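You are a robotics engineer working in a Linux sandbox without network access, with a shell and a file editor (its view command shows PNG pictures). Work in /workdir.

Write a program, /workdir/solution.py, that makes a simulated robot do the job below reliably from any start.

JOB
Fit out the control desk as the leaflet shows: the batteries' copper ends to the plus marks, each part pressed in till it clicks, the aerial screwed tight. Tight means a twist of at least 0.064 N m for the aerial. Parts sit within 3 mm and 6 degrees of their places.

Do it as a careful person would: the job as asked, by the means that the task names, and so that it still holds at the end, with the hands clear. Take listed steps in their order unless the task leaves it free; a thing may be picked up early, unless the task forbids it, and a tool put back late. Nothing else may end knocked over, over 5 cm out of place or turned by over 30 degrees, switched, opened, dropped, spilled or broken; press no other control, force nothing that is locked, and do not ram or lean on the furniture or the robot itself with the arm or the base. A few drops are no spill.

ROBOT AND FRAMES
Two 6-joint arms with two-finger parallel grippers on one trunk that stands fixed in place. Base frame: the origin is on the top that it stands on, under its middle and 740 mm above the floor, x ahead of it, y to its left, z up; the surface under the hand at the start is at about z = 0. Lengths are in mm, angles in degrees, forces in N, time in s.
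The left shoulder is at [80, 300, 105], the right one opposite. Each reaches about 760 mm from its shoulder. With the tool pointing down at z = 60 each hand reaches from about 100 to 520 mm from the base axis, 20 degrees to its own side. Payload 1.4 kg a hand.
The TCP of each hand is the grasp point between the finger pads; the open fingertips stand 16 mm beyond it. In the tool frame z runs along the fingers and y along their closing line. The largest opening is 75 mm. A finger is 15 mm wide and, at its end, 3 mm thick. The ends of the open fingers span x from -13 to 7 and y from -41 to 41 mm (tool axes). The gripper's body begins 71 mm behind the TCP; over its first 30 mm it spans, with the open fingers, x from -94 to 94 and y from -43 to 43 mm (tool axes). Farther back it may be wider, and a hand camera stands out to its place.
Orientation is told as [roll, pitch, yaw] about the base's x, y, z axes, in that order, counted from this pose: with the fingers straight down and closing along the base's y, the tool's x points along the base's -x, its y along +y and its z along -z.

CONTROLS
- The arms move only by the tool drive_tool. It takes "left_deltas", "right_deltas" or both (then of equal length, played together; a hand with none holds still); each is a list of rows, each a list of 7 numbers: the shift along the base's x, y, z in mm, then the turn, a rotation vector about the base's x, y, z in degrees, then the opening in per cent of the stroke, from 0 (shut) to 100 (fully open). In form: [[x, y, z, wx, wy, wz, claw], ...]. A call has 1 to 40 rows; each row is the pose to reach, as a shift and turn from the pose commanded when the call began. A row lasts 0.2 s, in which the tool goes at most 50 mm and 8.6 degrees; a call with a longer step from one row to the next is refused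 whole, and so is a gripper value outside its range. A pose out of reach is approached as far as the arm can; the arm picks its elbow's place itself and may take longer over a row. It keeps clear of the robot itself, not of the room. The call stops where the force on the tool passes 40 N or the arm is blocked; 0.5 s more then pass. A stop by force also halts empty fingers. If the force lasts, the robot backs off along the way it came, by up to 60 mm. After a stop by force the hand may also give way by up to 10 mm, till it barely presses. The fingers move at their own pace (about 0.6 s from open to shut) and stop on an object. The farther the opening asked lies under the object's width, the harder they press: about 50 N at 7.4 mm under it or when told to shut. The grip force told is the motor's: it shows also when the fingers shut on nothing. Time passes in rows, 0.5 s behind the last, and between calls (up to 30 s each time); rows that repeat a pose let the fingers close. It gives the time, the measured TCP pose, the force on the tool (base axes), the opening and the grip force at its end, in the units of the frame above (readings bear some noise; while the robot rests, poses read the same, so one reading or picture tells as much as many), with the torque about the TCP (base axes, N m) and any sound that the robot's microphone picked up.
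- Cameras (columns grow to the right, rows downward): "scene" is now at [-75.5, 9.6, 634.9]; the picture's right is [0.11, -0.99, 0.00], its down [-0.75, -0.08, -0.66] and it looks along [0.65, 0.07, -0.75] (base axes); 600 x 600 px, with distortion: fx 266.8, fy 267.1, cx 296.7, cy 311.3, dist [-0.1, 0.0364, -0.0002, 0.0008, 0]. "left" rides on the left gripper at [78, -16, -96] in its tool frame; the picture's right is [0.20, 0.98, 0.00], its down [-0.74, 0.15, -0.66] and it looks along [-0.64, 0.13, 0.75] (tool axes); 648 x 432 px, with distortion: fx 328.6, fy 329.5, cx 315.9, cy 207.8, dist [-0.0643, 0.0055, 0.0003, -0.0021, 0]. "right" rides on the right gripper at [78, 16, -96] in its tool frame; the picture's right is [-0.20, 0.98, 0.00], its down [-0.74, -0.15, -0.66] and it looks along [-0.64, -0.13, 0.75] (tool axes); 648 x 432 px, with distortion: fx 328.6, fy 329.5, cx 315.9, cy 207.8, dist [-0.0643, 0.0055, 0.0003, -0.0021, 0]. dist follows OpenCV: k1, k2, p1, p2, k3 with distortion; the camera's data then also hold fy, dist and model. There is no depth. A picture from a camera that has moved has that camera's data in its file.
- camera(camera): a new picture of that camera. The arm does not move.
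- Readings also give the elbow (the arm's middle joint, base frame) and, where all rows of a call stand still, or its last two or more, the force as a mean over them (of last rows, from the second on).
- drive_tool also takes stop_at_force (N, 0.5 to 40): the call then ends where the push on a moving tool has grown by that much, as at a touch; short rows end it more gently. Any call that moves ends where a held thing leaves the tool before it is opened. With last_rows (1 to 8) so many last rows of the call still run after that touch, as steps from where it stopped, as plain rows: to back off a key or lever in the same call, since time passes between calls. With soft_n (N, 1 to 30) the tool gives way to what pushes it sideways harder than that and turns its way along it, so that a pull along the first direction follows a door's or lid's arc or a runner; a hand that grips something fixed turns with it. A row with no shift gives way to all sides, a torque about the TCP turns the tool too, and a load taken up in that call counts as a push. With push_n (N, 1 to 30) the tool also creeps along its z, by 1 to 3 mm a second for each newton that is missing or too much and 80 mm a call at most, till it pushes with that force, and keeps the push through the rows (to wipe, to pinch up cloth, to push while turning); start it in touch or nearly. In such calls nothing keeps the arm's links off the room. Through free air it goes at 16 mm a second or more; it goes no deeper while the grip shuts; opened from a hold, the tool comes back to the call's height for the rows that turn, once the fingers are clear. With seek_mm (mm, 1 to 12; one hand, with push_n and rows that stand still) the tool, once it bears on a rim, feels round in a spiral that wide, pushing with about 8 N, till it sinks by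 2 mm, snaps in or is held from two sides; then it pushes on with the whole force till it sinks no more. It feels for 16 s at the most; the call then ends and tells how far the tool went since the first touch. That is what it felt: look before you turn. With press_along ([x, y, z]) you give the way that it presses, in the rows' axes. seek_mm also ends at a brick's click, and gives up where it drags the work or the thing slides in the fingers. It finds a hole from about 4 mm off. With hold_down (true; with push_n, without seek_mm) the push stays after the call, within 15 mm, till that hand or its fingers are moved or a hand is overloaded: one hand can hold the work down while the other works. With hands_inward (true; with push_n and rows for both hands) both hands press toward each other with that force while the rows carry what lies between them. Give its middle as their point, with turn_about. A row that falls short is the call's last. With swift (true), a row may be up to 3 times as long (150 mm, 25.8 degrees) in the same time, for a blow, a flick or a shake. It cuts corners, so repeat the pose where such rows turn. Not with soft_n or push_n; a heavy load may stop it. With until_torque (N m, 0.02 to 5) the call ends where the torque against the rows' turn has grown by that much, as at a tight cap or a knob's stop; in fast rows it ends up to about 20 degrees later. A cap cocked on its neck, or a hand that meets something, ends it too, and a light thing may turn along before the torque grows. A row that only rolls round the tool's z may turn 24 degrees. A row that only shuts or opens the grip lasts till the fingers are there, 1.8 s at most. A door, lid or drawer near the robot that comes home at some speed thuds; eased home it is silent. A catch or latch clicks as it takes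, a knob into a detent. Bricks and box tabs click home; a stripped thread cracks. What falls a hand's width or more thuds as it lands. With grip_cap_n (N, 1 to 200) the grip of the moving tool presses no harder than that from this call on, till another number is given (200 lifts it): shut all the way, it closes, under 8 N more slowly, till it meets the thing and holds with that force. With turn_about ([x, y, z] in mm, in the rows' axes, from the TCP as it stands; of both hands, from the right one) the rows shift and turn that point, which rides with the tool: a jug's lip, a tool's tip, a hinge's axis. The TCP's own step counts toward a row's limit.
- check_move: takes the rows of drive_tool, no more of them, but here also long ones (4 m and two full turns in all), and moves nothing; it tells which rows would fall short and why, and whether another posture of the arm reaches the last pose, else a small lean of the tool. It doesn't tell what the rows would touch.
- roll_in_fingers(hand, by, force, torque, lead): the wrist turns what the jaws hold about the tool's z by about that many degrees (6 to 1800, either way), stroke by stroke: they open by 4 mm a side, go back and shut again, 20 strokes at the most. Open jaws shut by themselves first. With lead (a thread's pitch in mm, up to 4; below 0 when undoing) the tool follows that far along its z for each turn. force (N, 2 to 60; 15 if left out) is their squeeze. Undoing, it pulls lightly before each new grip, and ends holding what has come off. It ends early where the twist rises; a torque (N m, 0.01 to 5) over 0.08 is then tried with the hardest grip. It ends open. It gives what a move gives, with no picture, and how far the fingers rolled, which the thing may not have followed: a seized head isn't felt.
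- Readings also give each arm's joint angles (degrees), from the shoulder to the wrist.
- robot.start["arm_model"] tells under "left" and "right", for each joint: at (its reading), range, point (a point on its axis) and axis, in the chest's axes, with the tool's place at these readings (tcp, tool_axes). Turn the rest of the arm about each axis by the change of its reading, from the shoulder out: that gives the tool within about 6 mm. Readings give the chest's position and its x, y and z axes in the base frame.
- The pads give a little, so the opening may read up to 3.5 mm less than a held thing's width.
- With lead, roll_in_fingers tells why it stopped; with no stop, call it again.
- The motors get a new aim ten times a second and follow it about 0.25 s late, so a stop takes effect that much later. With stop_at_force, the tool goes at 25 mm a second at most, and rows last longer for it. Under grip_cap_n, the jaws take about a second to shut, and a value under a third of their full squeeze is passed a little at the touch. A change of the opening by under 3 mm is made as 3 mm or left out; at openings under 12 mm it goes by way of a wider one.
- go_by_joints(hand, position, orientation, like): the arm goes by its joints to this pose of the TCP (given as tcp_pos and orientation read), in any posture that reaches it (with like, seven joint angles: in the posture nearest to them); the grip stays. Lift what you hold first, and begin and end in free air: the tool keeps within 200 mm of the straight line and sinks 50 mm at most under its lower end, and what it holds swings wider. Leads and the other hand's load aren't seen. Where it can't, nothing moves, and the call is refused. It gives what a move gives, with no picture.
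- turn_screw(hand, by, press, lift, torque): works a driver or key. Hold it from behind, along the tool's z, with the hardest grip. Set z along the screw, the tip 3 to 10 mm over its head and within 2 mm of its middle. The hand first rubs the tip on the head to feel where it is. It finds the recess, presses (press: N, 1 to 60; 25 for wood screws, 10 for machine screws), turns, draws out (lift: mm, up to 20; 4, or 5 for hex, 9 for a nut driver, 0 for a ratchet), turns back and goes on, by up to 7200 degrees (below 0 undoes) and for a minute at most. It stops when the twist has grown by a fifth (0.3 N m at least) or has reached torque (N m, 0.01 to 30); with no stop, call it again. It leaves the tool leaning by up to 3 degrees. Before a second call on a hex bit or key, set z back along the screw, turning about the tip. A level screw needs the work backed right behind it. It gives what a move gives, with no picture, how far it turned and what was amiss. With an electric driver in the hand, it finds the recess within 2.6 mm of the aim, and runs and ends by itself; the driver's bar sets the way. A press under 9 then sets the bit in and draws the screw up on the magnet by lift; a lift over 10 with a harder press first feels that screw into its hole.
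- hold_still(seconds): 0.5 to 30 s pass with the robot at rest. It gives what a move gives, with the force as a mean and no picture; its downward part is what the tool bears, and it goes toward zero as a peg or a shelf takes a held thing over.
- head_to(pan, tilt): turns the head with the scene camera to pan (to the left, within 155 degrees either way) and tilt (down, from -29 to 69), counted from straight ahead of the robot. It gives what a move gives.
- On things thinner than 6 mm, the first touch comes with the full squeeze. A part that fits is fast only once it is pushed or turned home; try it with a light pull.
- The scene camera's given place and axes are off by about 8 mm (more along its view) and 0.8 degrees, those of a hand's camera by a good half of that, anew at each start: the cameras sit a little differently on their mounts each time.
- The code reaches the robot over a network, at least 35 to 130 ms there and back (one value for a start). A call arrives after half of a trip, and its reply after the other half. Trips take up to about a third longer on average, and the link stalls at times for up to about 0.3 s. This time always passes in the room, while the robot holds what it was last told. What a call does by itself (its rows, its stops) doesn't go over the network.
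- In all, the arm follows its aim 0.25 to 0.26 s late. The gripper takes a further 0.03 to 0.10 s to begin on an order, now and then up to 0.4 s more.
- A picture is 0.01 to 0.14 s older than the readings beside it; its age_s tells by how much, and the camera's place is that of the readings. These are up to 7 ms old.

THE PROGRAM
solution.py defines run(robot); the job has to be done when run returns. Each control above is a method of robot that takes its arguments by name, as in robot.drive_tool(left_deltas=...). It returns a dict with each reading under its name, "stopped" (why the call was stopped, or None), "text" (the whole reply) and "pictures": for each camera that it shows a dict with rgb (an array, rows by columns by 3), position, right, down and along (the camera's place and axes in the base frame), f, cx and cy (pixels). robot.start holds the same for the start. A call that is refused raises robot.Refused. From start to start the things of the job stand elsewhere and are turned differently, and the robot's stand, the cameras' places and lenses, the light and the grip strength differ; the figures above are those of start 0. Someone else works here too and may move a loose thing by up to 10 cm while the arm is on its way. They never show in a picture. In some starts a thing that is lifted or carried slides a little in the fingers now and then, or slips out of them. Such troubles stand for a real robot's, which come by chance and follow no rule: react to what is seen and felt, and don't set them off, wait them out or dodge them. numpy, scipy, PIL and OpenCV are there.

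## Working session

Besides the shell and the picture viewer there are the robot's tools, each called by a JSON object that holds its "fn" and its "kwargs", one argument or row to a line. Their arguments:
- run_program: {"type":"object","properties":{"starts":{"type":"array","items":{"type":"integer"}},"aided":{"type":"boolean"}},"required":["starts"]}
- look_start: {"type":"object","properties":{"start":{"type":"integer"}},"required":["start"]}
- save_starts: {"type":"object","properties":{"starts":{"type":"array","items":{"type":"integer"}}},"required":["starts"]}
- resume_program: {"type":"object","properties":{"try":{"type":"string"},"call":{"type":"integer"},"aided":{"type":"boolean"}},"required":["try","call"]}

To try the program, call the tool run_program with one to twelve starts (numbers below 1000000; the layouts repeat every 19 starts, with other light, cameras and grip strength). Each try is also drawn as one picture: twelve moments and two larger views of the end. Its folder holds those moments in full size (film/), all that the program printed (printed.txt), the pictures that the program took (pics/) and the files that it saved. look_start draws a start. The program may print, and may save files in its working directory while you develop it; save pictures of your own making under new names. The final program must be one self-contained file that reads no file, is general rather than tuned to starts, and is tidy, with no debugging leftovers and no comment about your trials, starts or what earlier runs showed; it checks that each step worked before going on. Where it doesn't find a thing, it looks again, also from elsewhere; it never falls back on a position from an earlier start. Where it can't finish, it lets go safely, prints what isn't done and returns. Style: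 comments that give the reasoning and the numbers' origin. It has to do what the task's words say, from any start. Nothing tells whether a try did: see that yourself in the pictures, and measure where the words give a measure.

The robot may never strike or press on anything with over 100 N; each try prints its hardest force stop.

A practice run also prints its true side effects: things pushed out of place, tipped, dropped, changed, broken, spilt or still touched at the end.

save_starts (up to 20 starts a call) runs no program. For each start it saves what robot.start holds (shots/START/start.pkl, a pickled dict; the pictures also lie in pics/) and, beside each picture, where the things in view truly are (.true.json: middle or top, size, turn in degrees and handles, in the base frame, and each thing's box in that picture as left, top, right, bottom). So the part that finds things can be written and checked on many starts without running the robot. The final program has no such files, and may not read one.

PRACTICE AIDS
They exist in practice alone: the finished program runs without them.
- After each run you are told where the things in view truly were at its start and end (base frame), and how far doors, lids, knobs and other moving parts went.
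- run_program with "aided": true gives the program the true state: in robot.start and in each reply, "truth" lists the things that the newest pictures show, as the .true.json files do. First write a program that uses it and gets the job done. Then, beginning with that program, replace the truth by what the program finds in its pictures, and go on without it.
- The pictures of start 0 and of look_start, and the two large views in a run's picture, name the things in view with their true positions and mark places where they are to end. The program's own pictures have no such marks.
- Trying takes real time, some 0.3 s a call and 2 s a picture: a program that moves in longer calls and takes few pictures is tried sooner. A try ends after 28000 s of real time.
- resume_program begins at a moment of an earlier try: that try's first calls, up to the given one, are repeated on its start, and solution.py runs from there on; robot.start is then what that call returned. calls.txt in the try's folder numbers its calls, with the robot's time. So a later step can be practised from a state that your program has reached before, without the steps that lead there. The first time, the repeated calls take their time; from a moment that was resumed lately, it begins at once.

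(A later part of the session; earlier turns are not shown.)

```bash
cd /workdir; cat src/70_surveying.py src/80_job.py
```

```text
# ---------------------------------------------------------------------------
# Getting about and looking round
# ---------------------------------------------------------------------------


class Surveyor:
    """Moves the arms through free air, calibrates them on the desk and finds the loose parts."""

    def __init__(self, robot):
        self.robot = robot
        self.bench = self.first_look()
        self.arms = [Arm(robot, hand, self.bench.calibration) for hand in SIDE]
        half = np.add(BOARD_HALF, ZONE_MARGIN)
        self.spots = np.stack(grid(np.arange(-half[0], 200, 30), np.arange(-half[1], half[1], 30), [5.0]), 1)  # on the board
        self.interest = np.where((abs(self.spots[:, :2]) < np.add(BOARD_HALF, 20)).all(1), 1.0, 0.4)

    def first_look(self):
        picture = self.robot.start["pictures"]["scene"]
        for pan, tilt in ((0, 50), (-20, 45), (20, 45)):
            try:
                return Bench(picture)
            except Setback:
                self.robot.head_to(pan=pan, tilt=tilt)
                picture = self.robot.camera(camera="scene")["pictures"]["scene"]
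        return Bench(picture)

    def other(self, arm):
        return self.arms[arm is self.arms[0]]

    def route(self, arm, q, opening=0.0):
        idle = self.other(arm)
        return find_route(arm, q, self.bench.obstacles(arm.load) + arm_boxes(idle.hand, idle.q), opening)

    def park(self, arm):
        if abs(arm.q - PARKED[arm.hand]).max() > 5:
            arm.follow(self.route(arm, PARKED[arm.hand]))

    def travel(self, arm, q, opening=None):
        """One arm works at a time; the other waits high up on its own side."""
        self.park(self.other(arm))
        self.carry(arm, self.route(arm, q, opening or 0.0), opening)

    def carry(self, arm, route, opening=None):
        start = arm.tool
        arm.follow(route, opening)
        self.feel_load(arm, start)

    def feel_load(self, arm, since=None):
        """Fingers that have shut have lost their part, here or on the way from the pose since."""
        if arm.load is not None and arm.width < 2:
            thing, arm.load, self.bench.spilled = arm.load, None, True
            self.bench.lose(thing, [pose[:3, 3] for pose in poses_between(arm.tool if since is None else since, arm.tool, 60.0, 360.0)])
            raise Setback(f"the {thing.kind.name} has slipped out of the fingers")

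    def clear_postures(self, arm, tools, margin):
        """The joint angles of those tool poses that are in easy reach and have this much room."""
        q = self.bench.calibration.joints(arm.hand, tools)
        q = q[joint_room(q) > 5]
        idle = other_hand(arm.hand)
        boxes = self.bench.obstacles() + arm_boxes(idle, PARKED[idle])
        return q[room_at(arm, q, hand_spheres(arm.hand, OPEN), boxes) > margin] if len(q) else q

    def calibrate(self, arm):
        """Three pictures of the desk from different sides give the arm's joint offsets and the camera's mount."""
        bench, calibration = self.bench, self.bench.calibration
        yaw, tilt = grid(np.arange(-180, 180, 15.0), (0, -15, -25))
        postures = self.clear_postures(arm, shift(*bench.desk[:3, 3]) @ rot_z(yaw) @ rot_y(tilt) @ TOOL_DOWN @ shift(z=-105), 12)
        sights = unit((forward(arm.hand, postures) @ arm.mount)[:, :3, 3] - bench.desk[:3, 3])
        pictures, tried, views, mounted = [self.robot.start["pictures"][arm.hand]], [], [], 0.0
        while len(views) < 3:
            if len(tried) >= min(8, len(postures)):
                raise Setback(f"the {arm.hand} hand's camera doesn't find the desk")
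            effort = abs(postures - arm.q).sum(1) / 3000
            tried.append(np.argmin(effort + (sights @ sights[tried].T).max(1) if tried else effort))
            self.travel(arm, postures[tried[-1]])
            pictures.append(arm.look().picture)
            if not views:
                arm.mount, mounted = find_mount(arm.hand, pictures)
            view = arm.view(pictures[-1])
            # The scene camera's picture is too coarse to be sure which way round the desk stands.
            starts = [(bench.desk, 15, 2.5)] if views else [(bench.desk @ rot_z(flip), 39, 7.5) for flip in (0, 180)]
            seen = max((search_desk(bench.outline, view, *start) for start in starts), key=lambda found: found.count)
            log("  desk", gap(bench.desk, seen.pose), seen.share, seen.count, "mount", mounted)  #DEV
            if seen.share > 0.7 and seen.count > 100 and mounted > 0.6:
                if apart(bench.desk, seen.pose)[1] > 90:
                    calibration.move_desk(bench.desk @ rot_z(180))
                before = bench.desk
                calibration.learn(arm.hand, arm.q, seen)
                bench.move_all(bench.desk @ inverse(before))
                views.append((view, inverse(seen.pose) @ view.pose))
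        arm.balance = desk_balance(views[0][0], views[0][0].pose @ inverse(views[0][1]))
        for view, from_desk in views:
            view = arm.view(view.picture, bench.desk @ from_desk @ inverse(arm.mount))
            bench.read_marks(view, bench.desk)
            bench.absorb(view)

    def plan_lookouts(self, arm, spots):
        """Postures from which the hand's camera looks down on the bench, and which spots each one shows well."""
        x, y, yaw, pitch = grid(np.arange(60, 480, 70.0), SIDE[arm.hand] * np.arange(-60, 510, 70.0),
                                np.arange(-180, 180, 45.0), (0.0, 22.0))
        tools = shift(x, y, 160) @ rot_z(yaw) @ rot_y(pitch) @ TOOL_DOWN
        postures = self.clear_postures(arm, tools, 20)
        view = View(self.robot.start["pictures"][arm.hand], arm.mount)
        cover_hand(view, STILL, OPEN)
        view.blocked = cv2.dilate(view.blocked, np.ones((31, 31), np.uint8))  # room for the rest of a part
        view.blocked[:25] = view.blocked[-25:] = view.blocked[:, :25] = view.blocked[:, -25:] = 1
        view.blockers, shown = self.bench.blockers() + ARM_FEET, []
        for view.pose in self.bench.calibration.tool(arm.hand, postures) @ arm.mount:
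            shown.append(view.sees(spots) * ramp(norm(spots - view.eye), 430, 320))
        return postures, np.array(shown)

    def survey(self, kinds, limit):
        """Looks round, with at most limit pictures, until all parts of these kinds are found.
        A doubtful one gets two more looks from close by."""
        bench, lookouts, looks = self.bench, None, {}
        spots = apply(bench.board, self.spots)
        spots[:, 2] = bench.ground().height(spots) + 5
        for _ in range(limit):
            while bench.gone:  # the ground round such a place has to be seen anew, and first
                self.interest = np.maximum(self.interest, 0.2 + 10 * (norm((spots - bench.gone.pop())[:, :2]) < 115))
            weights = self.interest * any(bench.wanting(kind) for kind in kinds)
            doubtful = [thing for thing in bench.things if thing.score < SURE and thing.kind in kinds and looks.get(thing, 0) < 2]
            for thing in doubtful:
                weights[norm(spots - thing.place) < 40] += 10 * self.interest.max()
            if not weights.any():
                break
            lookouts = lookouts or [self.plan_lookouts(arm, spots) for arm in self.arms]
            choices = []
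            for arm, (postures, shown) in zip(self.arms, lookouts):
                effort = 200 + abs(postures - arm.q).max(1) + 150 * (abs(self.other(arm).q - PARKED[other_hand(arm.hand)]).max() > 5)
                worth = shown @ weights / effort
                choices.append((worth.max(), worth.argmax(), arm, postures, shown))
            _, best, arm, postures, shown = max(choices, key=lambda choice: choice[0])
            self.interest *= 1 - 0.85 * shown[best]
            for thing in doubtful:
                looks[thing] = looks.get(thing, 0) + shown[best][norm(spots - thing.place).argmin()]
            # The next look should come from somewhere else.
            shown *= np.minimum(abs(postures - postures[best]).max(1) / 80, 1)[:, None]
            self.travel(arm, postures[best], OPEN)
            bench.absorb(arm.look())

    def find_desk_again(self):
        """Looks from above, with both arms out of the way."""
        for arm in self.arms:
            self.park(arm)
        picture = self.robot.camera(camera="scene")["pictures"]["scene"]
        desk, score = desk_from_above(View(picture, None, neutralising(picture["rgb"])), self.bench.board)
        log("scene again", desk, score)  #DEV
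        self.bench.desk_in_doubt = False
        poses = [desk_pose(*desk) @ rot_z(flip) for flip in (0, 180)]
        pose = min(poses, key=lambda pose: apart(pose, self.bench.desk)[1])
        mm, degrees = apart(pose, self.bench.desk)
        if score > 0.3 and (mm > 20 or degrees > 5):  # less may be the scene camera's own error
            self.bench.calibration.move_desk(pose)


# ---------------------------------------------------------------------------
# The job
# ---------------------------------------------------------------------------

ATTEMPTS = 16  # as many moves as one seat may take


class Job(Screwer):
    def prepare(self):
        """Calibrates both arms and looks round. Tells whether that worked."""
        waiting = list(self.arms)
        for _ in range(3):
            try:
                while waiting:
                    self.calibrate(waiting[0])
                    del waiting[0]
                self.survey(KINDS, 14)
                self.bench.surveyed = True
                log("SURVEY", self.bench.plus, [int(self.bench.wanting(kind)) for kind in KINDS], self.bench.board[:2, 3], heading(self.bench.board[:2, 0]))  #DEV
                return True
            except (Setback, self.robot.Refused) as setback:
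                print(f"Looking round: {setback}")
                with suppress(Setback, self.robot.Refused):
                    self.find_desk_again()
        return False

    def step(self, seat):
        """One move toward filling the seat, from whatever the state of things is."""
        bench = self.bench
        if bench.desk_in_doubt:
            self.find_desk_again()
        for arm in self.arms:
            self.feel_load(arm)
            if arm.load is not None:
                self.set_down(arm)
        if seat.filled:
            return self.tighten(seat) if seat.kind is AERIAL else self.press_again(seat)
        if bench.wanting(seat.kind, SURE):
            self.survey([seat.kind], 5)
        plan = best_plan(bench, self.arms, seat)
        if plan is None:
            bench.failures.clear()
            if bench.loose(seat.kind):
                bench.leeway = min(bench.leeway + 1.5, 4.5)
            for thing in bench.loose(seat.kind):
                bench.doubt(thing)
            raise Setback(f"no {seat.kind.name} is found that can be taken")
        log("PLAN", seat.kind.name, plan.thing.place, plan.arm.hand, plan.hold, plan.cost, plan.stopover is not None)  #DEV
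        try:
            self.take(plan)
            if plan.stopover is None:
                self.fit_in(plan.arm, seat, self.put_on if seat.kind is AERIAL else self.press_in)
            else:
                self.set_down(plan.arm, plan.stopover)
        except Setback as setback:
            bench.mishaps[plan.hold] += 3 if isinstance(setback, OutOfReach) else 12
            raise

    def fill(self, seat):
        """Goes on till the seat's part is home, or till the attempts are used up."""
        self.bench.leeway, self.bench.mishaps, attempts = 0.0, np.zeros(len(seat.kind.holds)), 0
        while not seat.home and attempts < ATTEMPTS:
            attempts += 1
            try:
                self.step(seat)
            except (Setback, self.robot.Refused) as setback:
                log("SETBACK", setback)  #DEV
                print(f"{seat.kind.name}: {setback}")
                attempts -= 0.75 * isinstance(setback, OutOfReach)  # nothing has been moved for such a try
                for arm in self.arms:
                    self.withdraw(arm)
        return seat.home

    def clear_away(self):
        for arm in self.arms:
            with suppress(Setback, self.robot.Refused):
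                if arm.load is not None:
                    self.set_down(arm)
            with suppress(Setback, self.robot.Refused):
                self.park(arm)


def run(robot):
    robot = Spy(robot)  #DEV
    try:
        job = Job(robot)
    except Setback as setback:
        return print(f"Nothing is fitted: {setback}.")
    if job.prepare():
        for seat in job.bench.seats:  # in the leaflet's order, so none is skipped
            if not job.fill(seat):
                break
    job.clear_away()
    missing = [seat.kind.name for seat in job.bench.seats if not seat.home]
    print("Not fitted: " + ", ".join(missing) if missing else "The desk is fitted out.")
    print("t", robot.t, "cpu %.0f" % _time.process_time(), "pics", robot.pics)  #DEV
```

```bash
cd /workdir; cat src/48_finding.py src/75_handling.py
```

```text
# ---------------------------------------------------------------------------
# Finding a loose part: blobs of its colour, then guesses at how it lies, then edge fits
# ---------------------------------------------------------------------------

ODD = 0.9  # counts against the ways of lying that only come of a fall


class Ground:
    """What parts lie on: the table, and terraces on it given as (pose of the top, half sizes)."""

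    def __init__(self, *terraces):
        self.terraces = terraces
        self.levels = [0.0] + [pose[2, 3] for pose, _ in terraces]

    def height(self, points):
        flat = points.reshape(-1, 3)
        height = np.zeros(len(flat))
        for pose, half in self.terraces:
            height[(abs(apply(inverse(pose), flat)[:, :2]) < half).all(1)] = pose[2, 3]
        return height.reshape(points.shape[:-1])

    def lift(self, kind, poses):
        """How far a part at each of the poses has to go up (or down) to just touch what is under it."""
        points = apply(poses, kind.rims)
        height = self.height(points)
        under = height < apply(poses, [kind.middle])[..., 2] + 5  # anything higher is a wall beside it
        return (np.where(under, height, 0.0) + kind.lip - points[..., 2]).max(-1)


def come_to_rest(kind, pose, ground):
    """Lowers a part that lies level onto the ground, or tips it over an edge."""
    centre = apply(pose, [kind.centre])[0]
    tips = [STILL]
    if np.ptp(ground.height(apply(pose, kind.rims))) > 0:
        tips += [rot_z(way) @ rot_y(angle) @ rot_z(-way) for angle in range(2, 22, 2)
                 for way in heading(pose[:2, 0]) + np.array((0, 180) if kind is BATTERY else SQUARE)]
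    poses = shift(*centre) @ np.array(tips) @ shift(*-centre) @ pose
    lift = ground.lift(kind, poses)
    return shift(z=lift.min()) @ poses[lift.argmin()]


def settled(kind, pose, ground):
    """How a part comes to lie that is let go at this pose: in the nearest of its rests."""
    ups = (np.array(kind.rests)[:, None] @ kind.twins)[..., 2, :3].reshape(-1, 3)  # in the part's own frame
    turn = Rotation.align_vectors([pose[2, :3]], [ups[np.argmax(ups @ pose[2, :3])]])[0]
    pose = pose @ nudged(shift(*kind.centre), np.r_[0, 0, 0, turn.as_rotvec(degrees=True)]) @ shift(*-kind.centre)
    return shift(z=ground.lift(kind, pose)) @ pose


def colour_match(view, kind, poses):
    """For each pose, how well the picture has the part's colours where they would be."""
    matches = []
    for colour in dict(kind.fill):
        pixels = view.project(apply(poses, np.concatenate([points for own, points in kind.fill if own == colour])))
        shown = view.shows(pixels)
        matches.append(((view.lookup(view.like(colour), pixels) * shown).sum(-1) + 0.5) / (shown.sum(-1) + 1))
    return np.mean(matches, 0)


# The word on the radio's top, a millimetre to each character.
RADIO_LABEL = ("#####....#....####...#...###..",
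               "##.##...###...##.##..#..##.##.",
               "#...##..###...#...#######...##",
               "#####..#####..#...#######...##",
               "#####..#####..#...####.##...##",
               "#..##..##..#####.##..#..##.##.",
               "#...#..#...#..####...#...###..")


def label_match(view, pose):
    """The correlation of the picture with the word on the radio's top; 0 if that face doesn't show."""
    ink = np.array([[letter == "#" for letter in row] for row in RADIO_LABEL], float)
    y, x = grid(np.arange(3, -4, -1), np.arange(-14.5, 15))
    points = np.c_[x, y, np.full(len(x), 34)]
    shown = view.sees(apply(pose, points))
    if unit(view.eye - apply(pose, points).mean(0)) @ pose[:3, 2] < 0.2 or shown.mean() < 0.5:
        return 0.0
    slips = shift(*grid(*[np.arange(-2, 2.1, 0.5)] * 2))  # the pose may be that far off
    rgb = view.lookup(view.rgb, view.project(apply(pose @ slips, points[shown])))
    return np.corrcoef(ink.ravel()[shown], rgb[..., 0] / (rgb[..., 2] + 0.02))[0, 1:].max()


def right_way_round(view, pose, ground):
    """The radio's outline is nearly the same four ways round; the word on its top and its rib tell them apart."""
    flips = pose @ shift(z=17) @ np.array([rot_x(180), rot_y(180), rot_z(180)]) @ shift(z=-17)
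    poses = [pose] + [come_to_rest(RADIO, settled(RADIO, flip, ground), ground) for flip in flips]  # on its rib it leans
    fits = [fit_loose(view, RADIO, each, 4.0) for each in poses]
    matches = [label_match(view, each.pose) for each in fits]
    if max(matches) > 0.5:
        return fits[np.argmax(matches)]
    distance = norm(view.eye - pose[:3, 3])
    for each in fits:  # from close by, a top that faces the camera would have shown its word
        facing = unit(view.eye - apply(each.pose, [RADIO.middle])[0]) @ each.pose[:3, 2]
        each.score *= np.interp(facing * (distance < 260), [0.25, 0.45], [1, 0.55]) * (ODD if each.pose[2, 1:3].min() < -0.5 else 1)
    second, best = sorted(fits, key=weight)[-2:]
    best.score *= 0.85 if weight(second) < 0.85 * weight(best) and distance < 340 and best.pose[2, 2] > -0.5 else 0.6
    return best


def weight(found):
    """Of fits that are about as good, the one that explains more edges is the likelier."""
    return found.score * found.count**0.3


def judged(view, kind, found):
    """Adds a score of 0..1 to a fit: edges found and colours met, less where much of the part is hidden."""
    seen = view.sees(apply(found.pose, kind.skin)).mean()
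    found.score = found.share * min(1.0, colour_match(view, kind, found.pose) / 0.75) * ramp(seen, 0.1, 0.6)
    found.view = view
    return found


def fit_loose(view, kind, pose, reach=5.0):
    """Fits a part that rests on something. reach: how many mm it may be off."""
    tipped = min(angle_between(pose[2, :3], rest[2, :3]) for rest in kind.rests) > 1.5
    lean = 4.0 if tipped else 1.0
    pixels = max(3.0, reach * view.focal[0] / norm(pose[:3, 3] - view.eye))
    return judged(view, kind, fit(kind.shape, pose, [view], [10, 10, 2.5, lean, lean, 15], (pixels, pixels / 2 + 1, 2.5, 2)))


def fit_again(view, kind, pose):
    """Fits a part that lies within some millimetres of this pose."""
    found = fit_loose(view, kind, pose, 7.0)
    if kind is COVER and found.score > 0.3:  # it has no colour to go by, and its long sides still fit when it is off lengthwise
        return max((fit_loose(view, kind, found.pose @ shift(x), 5.0) for x in either_way(0, 6, 12, 18)), key=lambda each: each.score)
    return found


def blobs(view, kind):
    """The pixels of each patch of the part's colour that has about the right size."""
    mask = (view.like(kind.colour) > 0.45) & (view.blocked == 0)
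    mask = cv2.morphologyEx(mask.astype(np.uint8), cv2.MORPH_CLOSE, np.ones((5, 5), np.uint8))
    for outline in cv2.findContours(mask, cv2.RETR_EXTERNAL, cv2.CHAIN_APPROX_SIMPLE)[0]:
        area, pixels = cv2.contourArea(outline), outline[:, 0].astype(float)
        if area > 6:
            spot = view.on_plane([pixels.mean(0)], 20.0)
            distance = norm(spot[0] - view.eye)
            full = np.prod(np.sort(np.ptp(kind.mark, axis=0))[1:]) * (view.focal[0] / distance) ** 2
            if 0.1 * full < area < 3.5 * full and distance < 900:
                yield pixels


COMPASS = rot_z(np.arange(0, 360, 30))[:, :2, 0]


def guesses(view, kind, blob, rest, ground, height):
    """The likeliest poses of a part that lies so on ground of this height, if the blob is its mark."""
    reach = (blob @ COMPASS.T).max(0)
    middle = 2 * reach @ COMPASS / len(COMPASS)
    ray = view.rays([middle])[0]
    poses = rot_z(np.arange(0, 360, 10)) @ rest
    marks = apply(poses, [middle_of(kind.mark)])[:, 0]
    spot = view.on_plane([middle], marks[0, 2] + height)
    if height not in ground.height(spot + np.c_[10 * COMPASS, np.zeros(len(COMPASS))]):
        return
    poses[:, :3, 3] += spot - marks
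    misfit = abs((view.project(apply(poses, kind.mark)) @ COMPASS.T).max(1) - reach).mean(1) / np.ptp(blob, axis=0).mean()
    match = colour_match(view, kind, poses) - misfit
    peaks = np.flatnonzero((match >= np.roll(match, 1)) & (match >= np.roll(match, -1)) & (match > 0.35))
    for pose in poses[peaks[np.argsort(-match[peaks])][:3 if kind is RADIO else 1]]:
        rested = come_to_rest(kind, pose, ground)
        yield shift(*ray[:2] * (rested - pose)[2, 3] / ray[2]) @ rested


def find_loose(view, kind, ground, wanted):
    """Fits for the parts of this kind that lie on the ground, at places for which wanted() holds."""
    if kind is COVER:
        return find_cover(view, ground, wanted)
    found = []
    for blob in blobs(view, kind):
        if not wanted(view.on_plane([blob.mean(0)] * 3, np.array([10.0, 35.0, 60.0]))).any():
            continue
        fits = []
        for (order, rest), height in itertools.product(enumerate(kind.rests), ground.levels):
            for pose in guesses(view, kind, blob, rest, ground, height):
                if wanted(apply(pose, [kind.middle]))[0]:
                    fits.append(fit_loose(view, kind, pose))
                    fits[-1].score *= 1.0 if order < 2 else ODD
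        if not fits:
            continue
        best = max(fits, key=weight)
        if kind is RADIO:
            fits = [right_way_round(view, best.pose, ground)]
        elif kind is JOYSTICK and best.pose[2, 2] > 0.9:  # its round cap says nothing of its turn
            fits += [fit_loose(view, kind, best.pose @ rot_z(turn)) for turn in (22, 45, 68)]
        found.append(max(fits, key=weight))
    return found


def find_cover(view, ground, wanted):
    """The cover is nearly the mat's colour, so its guesses come from its outline."""
    rim = Edges.rectangle((0, 0, 9), (62, 42), "any", 12.0)
    plate = np.c_[(*grid((-45, -15, 15, 45), (-28, 28)), np.full(8, 9))]
    x, y = grid(np.arange(40, 560, 6.0), np.arange(-520, 520, 6.0))
    spots = np.c_[x, y, np.zeros(len(x))]
    spots[:, 2] = np.where(ground.height(spots) > BOARD_TOP, DESK_TOP, BOARD_TOP)  # it spans the bay
    spots = spots[view.sees(spots + 20 * UP) & wanted(spots) & (norm(spots - view.eye) < 520)]
    slate = cv2.blur(view.like("slate"), (9, 9))
    spots = spots[view.lookup(slate, view.project(spots + 15 * UP)) > 0.25]
    if not len(spots):
        return []
    field, starts = edge_field(view, 2.0), []
    for turn in rot_z(np.arange(0, 180, 5)):
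        points = apply(turn, rim.points) + spots[:, None]
        pixels = view.project(points)
        along = unit(view.project(points + apply(turn, rim.along)) - pixels)
        scores = edge_scores(view, field, pixels, along[..., ::-1] * [1, -1])
        scores *= view.lookup(slate, view.project(apply(turn, plate) + spots[:, None])).mean(1) + 0.3
        starts.append((scores.max(), shift(*spots[scores.argmax()]) @ turn))
    starts.sort(key=lambda start: -start[0])
    fits = [fit_again(view, COVER, rested) for _, pose in starts[:3] for rested in (pose, come_to_rest(COVER, pose, ground))]
    return [max(fits, key=lambda f: f.score)]


def slide(x, z, swing):
    """How a part can move between flat pads, which pinch it 8 mm beyond the TCP."""
    return shift(x, 0, z + 8) @ rot_y(swing) @ shift(z=-8)


SLIDES = [slide(*move) for move in ((0, 0, 0), (5, 0, 0), (-5, 0, 0), (0, 5, 0), (0, -5, 0), (0, 10, 0))]
SLIDES += [slide(0, 0, swing) for swing in either_way(7, 15, 28)]
WIDE_SWINGS = [slide(0, 0, swing) for swing in either_way(42, 56, 70, 85, 100, 115, 130)]


def support(view, model, pose):
    """-1..1: each rim that is there speaks for the pose, each wrong colour just inside or outside of one against it."""
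    _, pixels, normals, colours = view.edges_of(model, pose)
    if len(pixels) < 8:
        return -1.0
    found, clear = view.nearest_edges(pixels, normals, colours, 2)
    evidence = clear * ramp(abs(found), 1.4, 0.6)
    for colour in set(colours) - {"any", "slate"}:
        chosen = colours == colour
        inside, outside = ([pixels[chosen] + way * k * normals[chosen] for k in (2, 3.5)] for way in (-1, 1))
        # Glints and shade spoil the colour inside a true rim. Outside it much is dark, and the desk has marks in the parts' colours.
        own, shaded = (view.lookup(view.like(each), np.array(inside)).max(0) for each in (colour.replace("dark", "dim"), "dark"))
        beyond = view.lookup(view.like(colour), np.array(outside)).min(0) * (colour != "dark" and not view.blockers)
        against = (1 - evidence[chosen]) * (1 - own) * (1 - 0.7 * shaded)
        evidence[chosen] = (evidence[chosen] * (0.3 + 0.7 * own) - against) * (1 - beyond) - 0.4 * beyond
    return evidence.sum() / (len(evidence) + 3)


def edges_on(view, kind, pose):
    """A model of whatever edges show on a part in this picture: rims, creases, print and glints."""
    field = edge_field(view, 0.8)
    pixels = np.argwhere(cv2.Canny(np.uint8(180 * np.sqrt(view.rgb.mean(2).clip(0, 2))), 25, 50, L2gradient=True))[::2, ::-1].astype(float)
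    outline = view.project(apply(pose, kind.shape.corners))
    pixels = pixels[view.shows(pixels) & (abs(pixels - middle_of(outline)) < np.ptp(outline, axis=0) / 2 + 3).all(1)]
    if not len(pixels):
        return kind.shape
    camera = inverse(pose) @ view.pose
    rays = view.rays(pixels) @ pose[:3, :3]
    crossings = np.array([solid.crossing(camera[None, :3, 3], rays, 0.6) for solid in kind.shape.solids])
    depth = np.where(crossings[:, 0] < crossings[:, 1], crossings[:, 0], np.inf).min(0)
    across = unit(view.lookup(field, pixels)) @ camera[:3, :2].T
    hit = depth < np.inf
    return Outline(Edges(camera[:3, 3] + depth[hit, None] * rays[hit], np.cross(across, rays)[hit], across[hit], "any"))


def find_in_hand(view, kind, in_hand, earlier):
    """How a part lies in the fingers, from a view in the tool's frame.

    earlier: the views in which it lay as in_hand says. Gives its pose, the support for that, and whether it has moved.
    """
    def fitted(views, start, mm):
        spread = [mm, 0.2, mm, 0.3, 2 * mm, 0.3] if earlier else [mm, 0.7, mm, 1.5, 2 * mm, 1.5]
        return fit(kind.held, start, views, spread, (3 * mm + 2, 2 * mm + 1, 3, 2)).pose

    def best(merit, poses, doubt):
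        def worth(pose):
            move = pose @ inverse(in_hand)
            mm = norm(apply(move, skin) - skin).mean()
            shown = norm(view.project(apply(move, rims)) - view.project(rims)).sum() / (len(rims) + 1e-9) / 3  # 3 px to the mm
            return merit(pose) - doubt(mm) - 0.04 * max(mm - 2.5 * shown, 0)  # a move that hardly shows is mostly noise

        return max(poses, key=worth)

    def outline(pose):
        return support(view, kind.held, pose)

    skin, rims = apply(in_hand, kind.skin), view.edges_of(kind.held, in_hand)[0]
    poses = [fitted([view], in_hand, 1.2)]
    for moves, enough in ((SLIDES, 0.8), (WIDE_SWINGS, 0.25)):
        if max(map(outline, poses)) < enough:
            poses += [fitted([view], move @ in_hand, 2.5) for move in moves]
    if not earlier:
        pose = best(outline, poses, lambda mm: min(0.025 * mm, 0.25))
        return pose, outline(pose), True
    # Holes and marks behind a part offer edges of its own shape, so a move has to carry along all that was seen on it.
    marks = edges_on(earlier[-1], kind, in_hand)
    poses += [fit(marks, pose, [view], [1, 0.1, 1, 0.1, 2, 0.1], (3, 2)).pose for pose in [in_hand, *poses]]
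    pose = best(lambda pose: outline(pose) + 1.5 * support(view, marks, pose), [in_hand, *poses],
                lambda mm: min(0.06 * mm, 0.12 + 0.01 * mm, 0.25) + 0.06 * (mm > 0))
    if pose is not in_hand:
        return pose, outline(pose), True
    # It lies still, so all its pictures, with their different backgrounds, bear on one pose.
    views = [*earlier[:2], *earlier[2:][-1:], view]

    def overall(pose):
        return np.mean([support(each, kind.held, pose) for each in views])

    pose = best(overall, [in_hand, fitted(views, best(overall, poses, lambda mm: 0.025 * mm), 1.0)],
                lambda mm: 0.025 * mm + 0.04 * (mm > 0))
    return pose, overall(pose), False


# ---------------------------------------------------------------------------
# Taking a part and setting it down
# ---------------------------------------------------------------------------

LEEWAY = 2.7  # mm and degrees by which a plan's margins may shrink while it is carried out


class Handler(Surveyor):
    @contextmanager
    def trying(self, arm, tool):
        """What goes wrong at this tool pose counts against it in later plans."""
        try:
            yield
        except Setback as setback:
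            self.bench.failures.append((arm.hand, tool, np.inf if isinstance(setback, OutOfReach) else 25.0))
            raise

    def reach(self, arm, tools, opening=None):
        """Goes through free air to the first of these poses, if the others can be reached from there."""
        q = self.bench.calibration.joints(arm.hand, tools)
        if joint_room(q).min() < 0:
            raise OutOfReach("a pose is out of reach")
        self.park(self.other(arm))
        if opening is not None and abs(opening - arm.width) > 5:
            # The robot judges a move by the fingers' present opening, so near its body that is set beforehand.
            if own_clearance(arm.hand, q, arm.spheres(opening)).min() < 15:
                self.travel(arm, PARKED[arm.hand], opening)
        route = self.route(arm, q[0], opening or 0.0)
        if not arm.can_pass(route, tools[1:]):
            raise OutOfReach("the robot won't bring its arm that way")
        self.carry(arm, route, opening)

    def hover(self, plan):
        """Looks at the thing from just short of the grasp, and gives the grasp as it then is."""
        bench, arm, thing, tool = self.bench, plan.arm, plan.thing, plan.tool
        kind = thing.kind
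        for _ in range(3):
            self.reach(arm, way_in(tool, plan.back)[[3, 0, 4]], plan.width + 2 * SLACK)
            view = arm.look()
            bench.absorb(view)
            keep("hover", view=view, kind=kind.name, pose=thing.pose, width=arm.width, tool=arm.tool)  #DEV
            if thing not in bench.things or thing.view is not view:
                bench.doubt(thing)
                raise Setback(f"the {kind.name} isn't as it was last seen")
            tools = thing.pose @ kind.twins @ inverse(plan.in_hand)
            changes = np.array([apart(tool, each) for each in tools])
            costs = tool_costs(bench, arm, thing, tools, plan.in_hand, plan.width, LEEWAY) + 0.1 * changes[:, 1]
            log("   hover", kind.name, thing.place, "moved", changes[costs.argmin()], "cost", costs.min(), "score", thing.score, "rise", thing.rise)  #DEV
            if costs.min() > plan.cost + 40:
                raise Setback(f"there is no room to take the {kind.name} that way")
            tool = tools[costs.argmin()]
            if (changes[costs.argmin()] < (15, 20)).all():
                break
        return tool

    def close_in(self, arm, tool, back):
        """Goes from a hover to the grasp."""
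        arm.straight(tool @ shift(*back))
        arm.straight(tool @ shift(*0.55 * back))
        with suppress(OutOfReach):  # falling short by a millimetre or two does no harm
            arm.ease(tool, 3)
        if apart(arm.tool, tool)[0] > 4.5:
            arm.straight(tool @ shift(*back))
            raise Setback("the fingers don't get to their place")

    def take_hold(self, plan, tool):
        arm = plan.arm
        self.close_in(arm, tool, plan.back)
        arm.grip(0)
        if abs(arm.width - plan.width + 1.5) > 4:  # the pads give by up to 3.5 mm
            self.leave(arm, max(arm.width, plan.width), plan.back)
            raise Setback(f"the fingers missed the {plan.thing.kind.name}")
        # The pads centre the part and square it, so only a miss along them or about their closing line lasts.
        miss = gap(plan.in_hand, inverse(arm.tool) @ tool @ plan.in_hand)
        arm.load, arm.in_hand = plan.thing, nudged(plan.in_hand, miss * [1, 0, 1, 0, 1, 0])
        arm.earlier, arm.taken_at = [], arm.tool

    def take(self, plan):
        arm, thing = plan.arm, plan.thing
        with self.trying(arm, plan.tool):
            tool = self.hover(plan)
            self.bench.doubt(thing)  # till it is seen in the fingers
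            self.take_hold(plan, shift(z=thing.rise) @ tool)
            if not arm.rise(LIFT):
                self.feel_load(arm)
                self.let_go(arm)
                raise Setback(f"the {thing.kind.name} sticks fast")
            self.check_load(arm, arm.look())

    def check_load(self, arm, view, blockers=()):
        """Finds how the part lies in the fingers, as it may have slid or swung."""
        self.feel_load(arm)
        kind, in_tool = arm.load.kind, copy.copy(view)
        in_tool.pose, in_tool.blockers = arm.mount, [(solids, inverse(arm.tool) @ pose) for solids, pose in blockers]
        in_hand, score, moved = find_in_hand(in_tool, kind, arm.in_hand, arm.earlier)
        log("   load", gap(arm.in_hand, in_hand), "support", score, "w", arm.width, "moved" * moved)  #DEV
        keep("load", view=view, kind=kind.name, pose=arm.tool @ in_hand, width=arm.width, tool=arm.tool)  #DEV
        if score < 0.05:
            raise Setback(f"the {kind.name} isn't seen in the fingers")
        arm.in_hand, arm.load.pose = in_hand, arm.tool @ in_hand
        arm.earlier = [in_tool] if moved else [*arm.earlier, in_tool]

    def withdraw(self, arm):
        """Takes a low hand straight up out of whatever it was doing."""
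        with suppress(Setback):
            if arm.tool[2, 3] - self.bench.ground().height(arm.tool[:3, 3]) < DESK_HEIGHT + 40:
                arm.rise(LIFT)

    def leave(self, arm, width, back):
        """Opens just enough for a part of this width, and backs off."""
        tool = arm.tool
        arm.play([arm.read])  # a command beyond what the hand touches would make it leap once it is free
        arm.grip(width + 2 * SLACK)
        arm.straight(tool @ shift(*back), 9.0)

    def let_go(self, arm):
        thing, arm.load = arm.load, None
        thing.pose = arm.tool @ arm.in_hand
        self.leave(arm, arm.width + 1.5, back_off(thing.kind, arm.in_hand))

    def has_room(self, arm, pose):
        """Whether the hand can bring the part, as it lies in the fingers, to this pose."""
        return tool_costs(self.bench, arm, arm.load, (pose @ inverse(arm.in_hand))[None], arm.in_hand, arm.width, LEEWAY)[0] < np.inf

    def best_pose(self, arm, poses, leeway, swings=(0,)):
        """Of these poses and their twins, the one to which the hand can best bring the part; None if there is none.

        swings: by how much the part may come to lean there, about the fingers' closing line.
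        """
        poses = (poses[:, None] @ arm.load.kind.twins).reshape(-1, 4, 4)
        for swing in swings if len(poses) else ():
            tools = poses @ inverse(slide(0, 0, swing) @ arm.in_hand)
            costs = tool_costs(self.bench, arm, arm.load, tools, arm.in_hand, arm.width, leeway)
            if costs.min() < np.inf:
                return tools[costs.argmin()] @ arm.in_hand
        return None

    def set_down(self, arm, planned=None):
        """Puts the held part on the ground: as planned if that can be done, else where there is room, or back where it lay."""
        thing = arm.load
        # Even the standing aerial rights itself from twice such a lean.
        pose = None if planned is None else self.best_pose(arm, planned[None], LEEWAY / 2, either_way(0, 3.5, 7))
        as_planned = planned is None or pose is not None
        # A part that has swung in the fingers may have to be put down as it hangs, and settle by itself.
        hanging = TOOL_DOWN @ arm.in_hand
        hanging[:3, 3] -= apply(hanging, [thing.kind.middle])[0]
        hanging[2, 3] += 6 - apply(hanging, thing.kind.shape.corners)[:, 2].min()
        for rest in [*thing.kind.steady, hanging]:
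            if pose is None:
                pose = self.best_pose(arm, free_placements(self.bench, thing, rest, 6), LEEWAY / 2, either_way(0, 7))
        if pose is None:
            pose = arm.taken_at @ arm.in_hand
        tool = pose @ inverse(arm.in_hand)
        with self.trying(arm, tool):
            self.reach(arm, shift(z=[LIFT, 0]) @ tool)
            with suppress(Setback):  # a part that can't be made out in the fingers has to be put down all the more
                self.check_load(arm, arm.look())
            self.feel_load(arm)
            if self.has_room(arm, pose):
                tool = pose @ inverse(arm.in_hand)
            arm.straight(shift(z=8 + max(self.bench.ground().lift(thing.kind, tool @ arm.in_hand), 0)) @ tool, 8.0)
            arm.lower(24)
            log("   down", gap(pose, arm.tool @ arm.in_hand), "as planned" * as_planned)  #DEV
            self.let_go(arm)
        thing.pose, thing.range = settled(thing.kind, thing.pose, self.bench.ground()), np.inf
        self.bench.absorb(arm.look())
        if not as_planned:
            raise Setback(f"the {thing.kind.name} couldn't be set down as planned")
```

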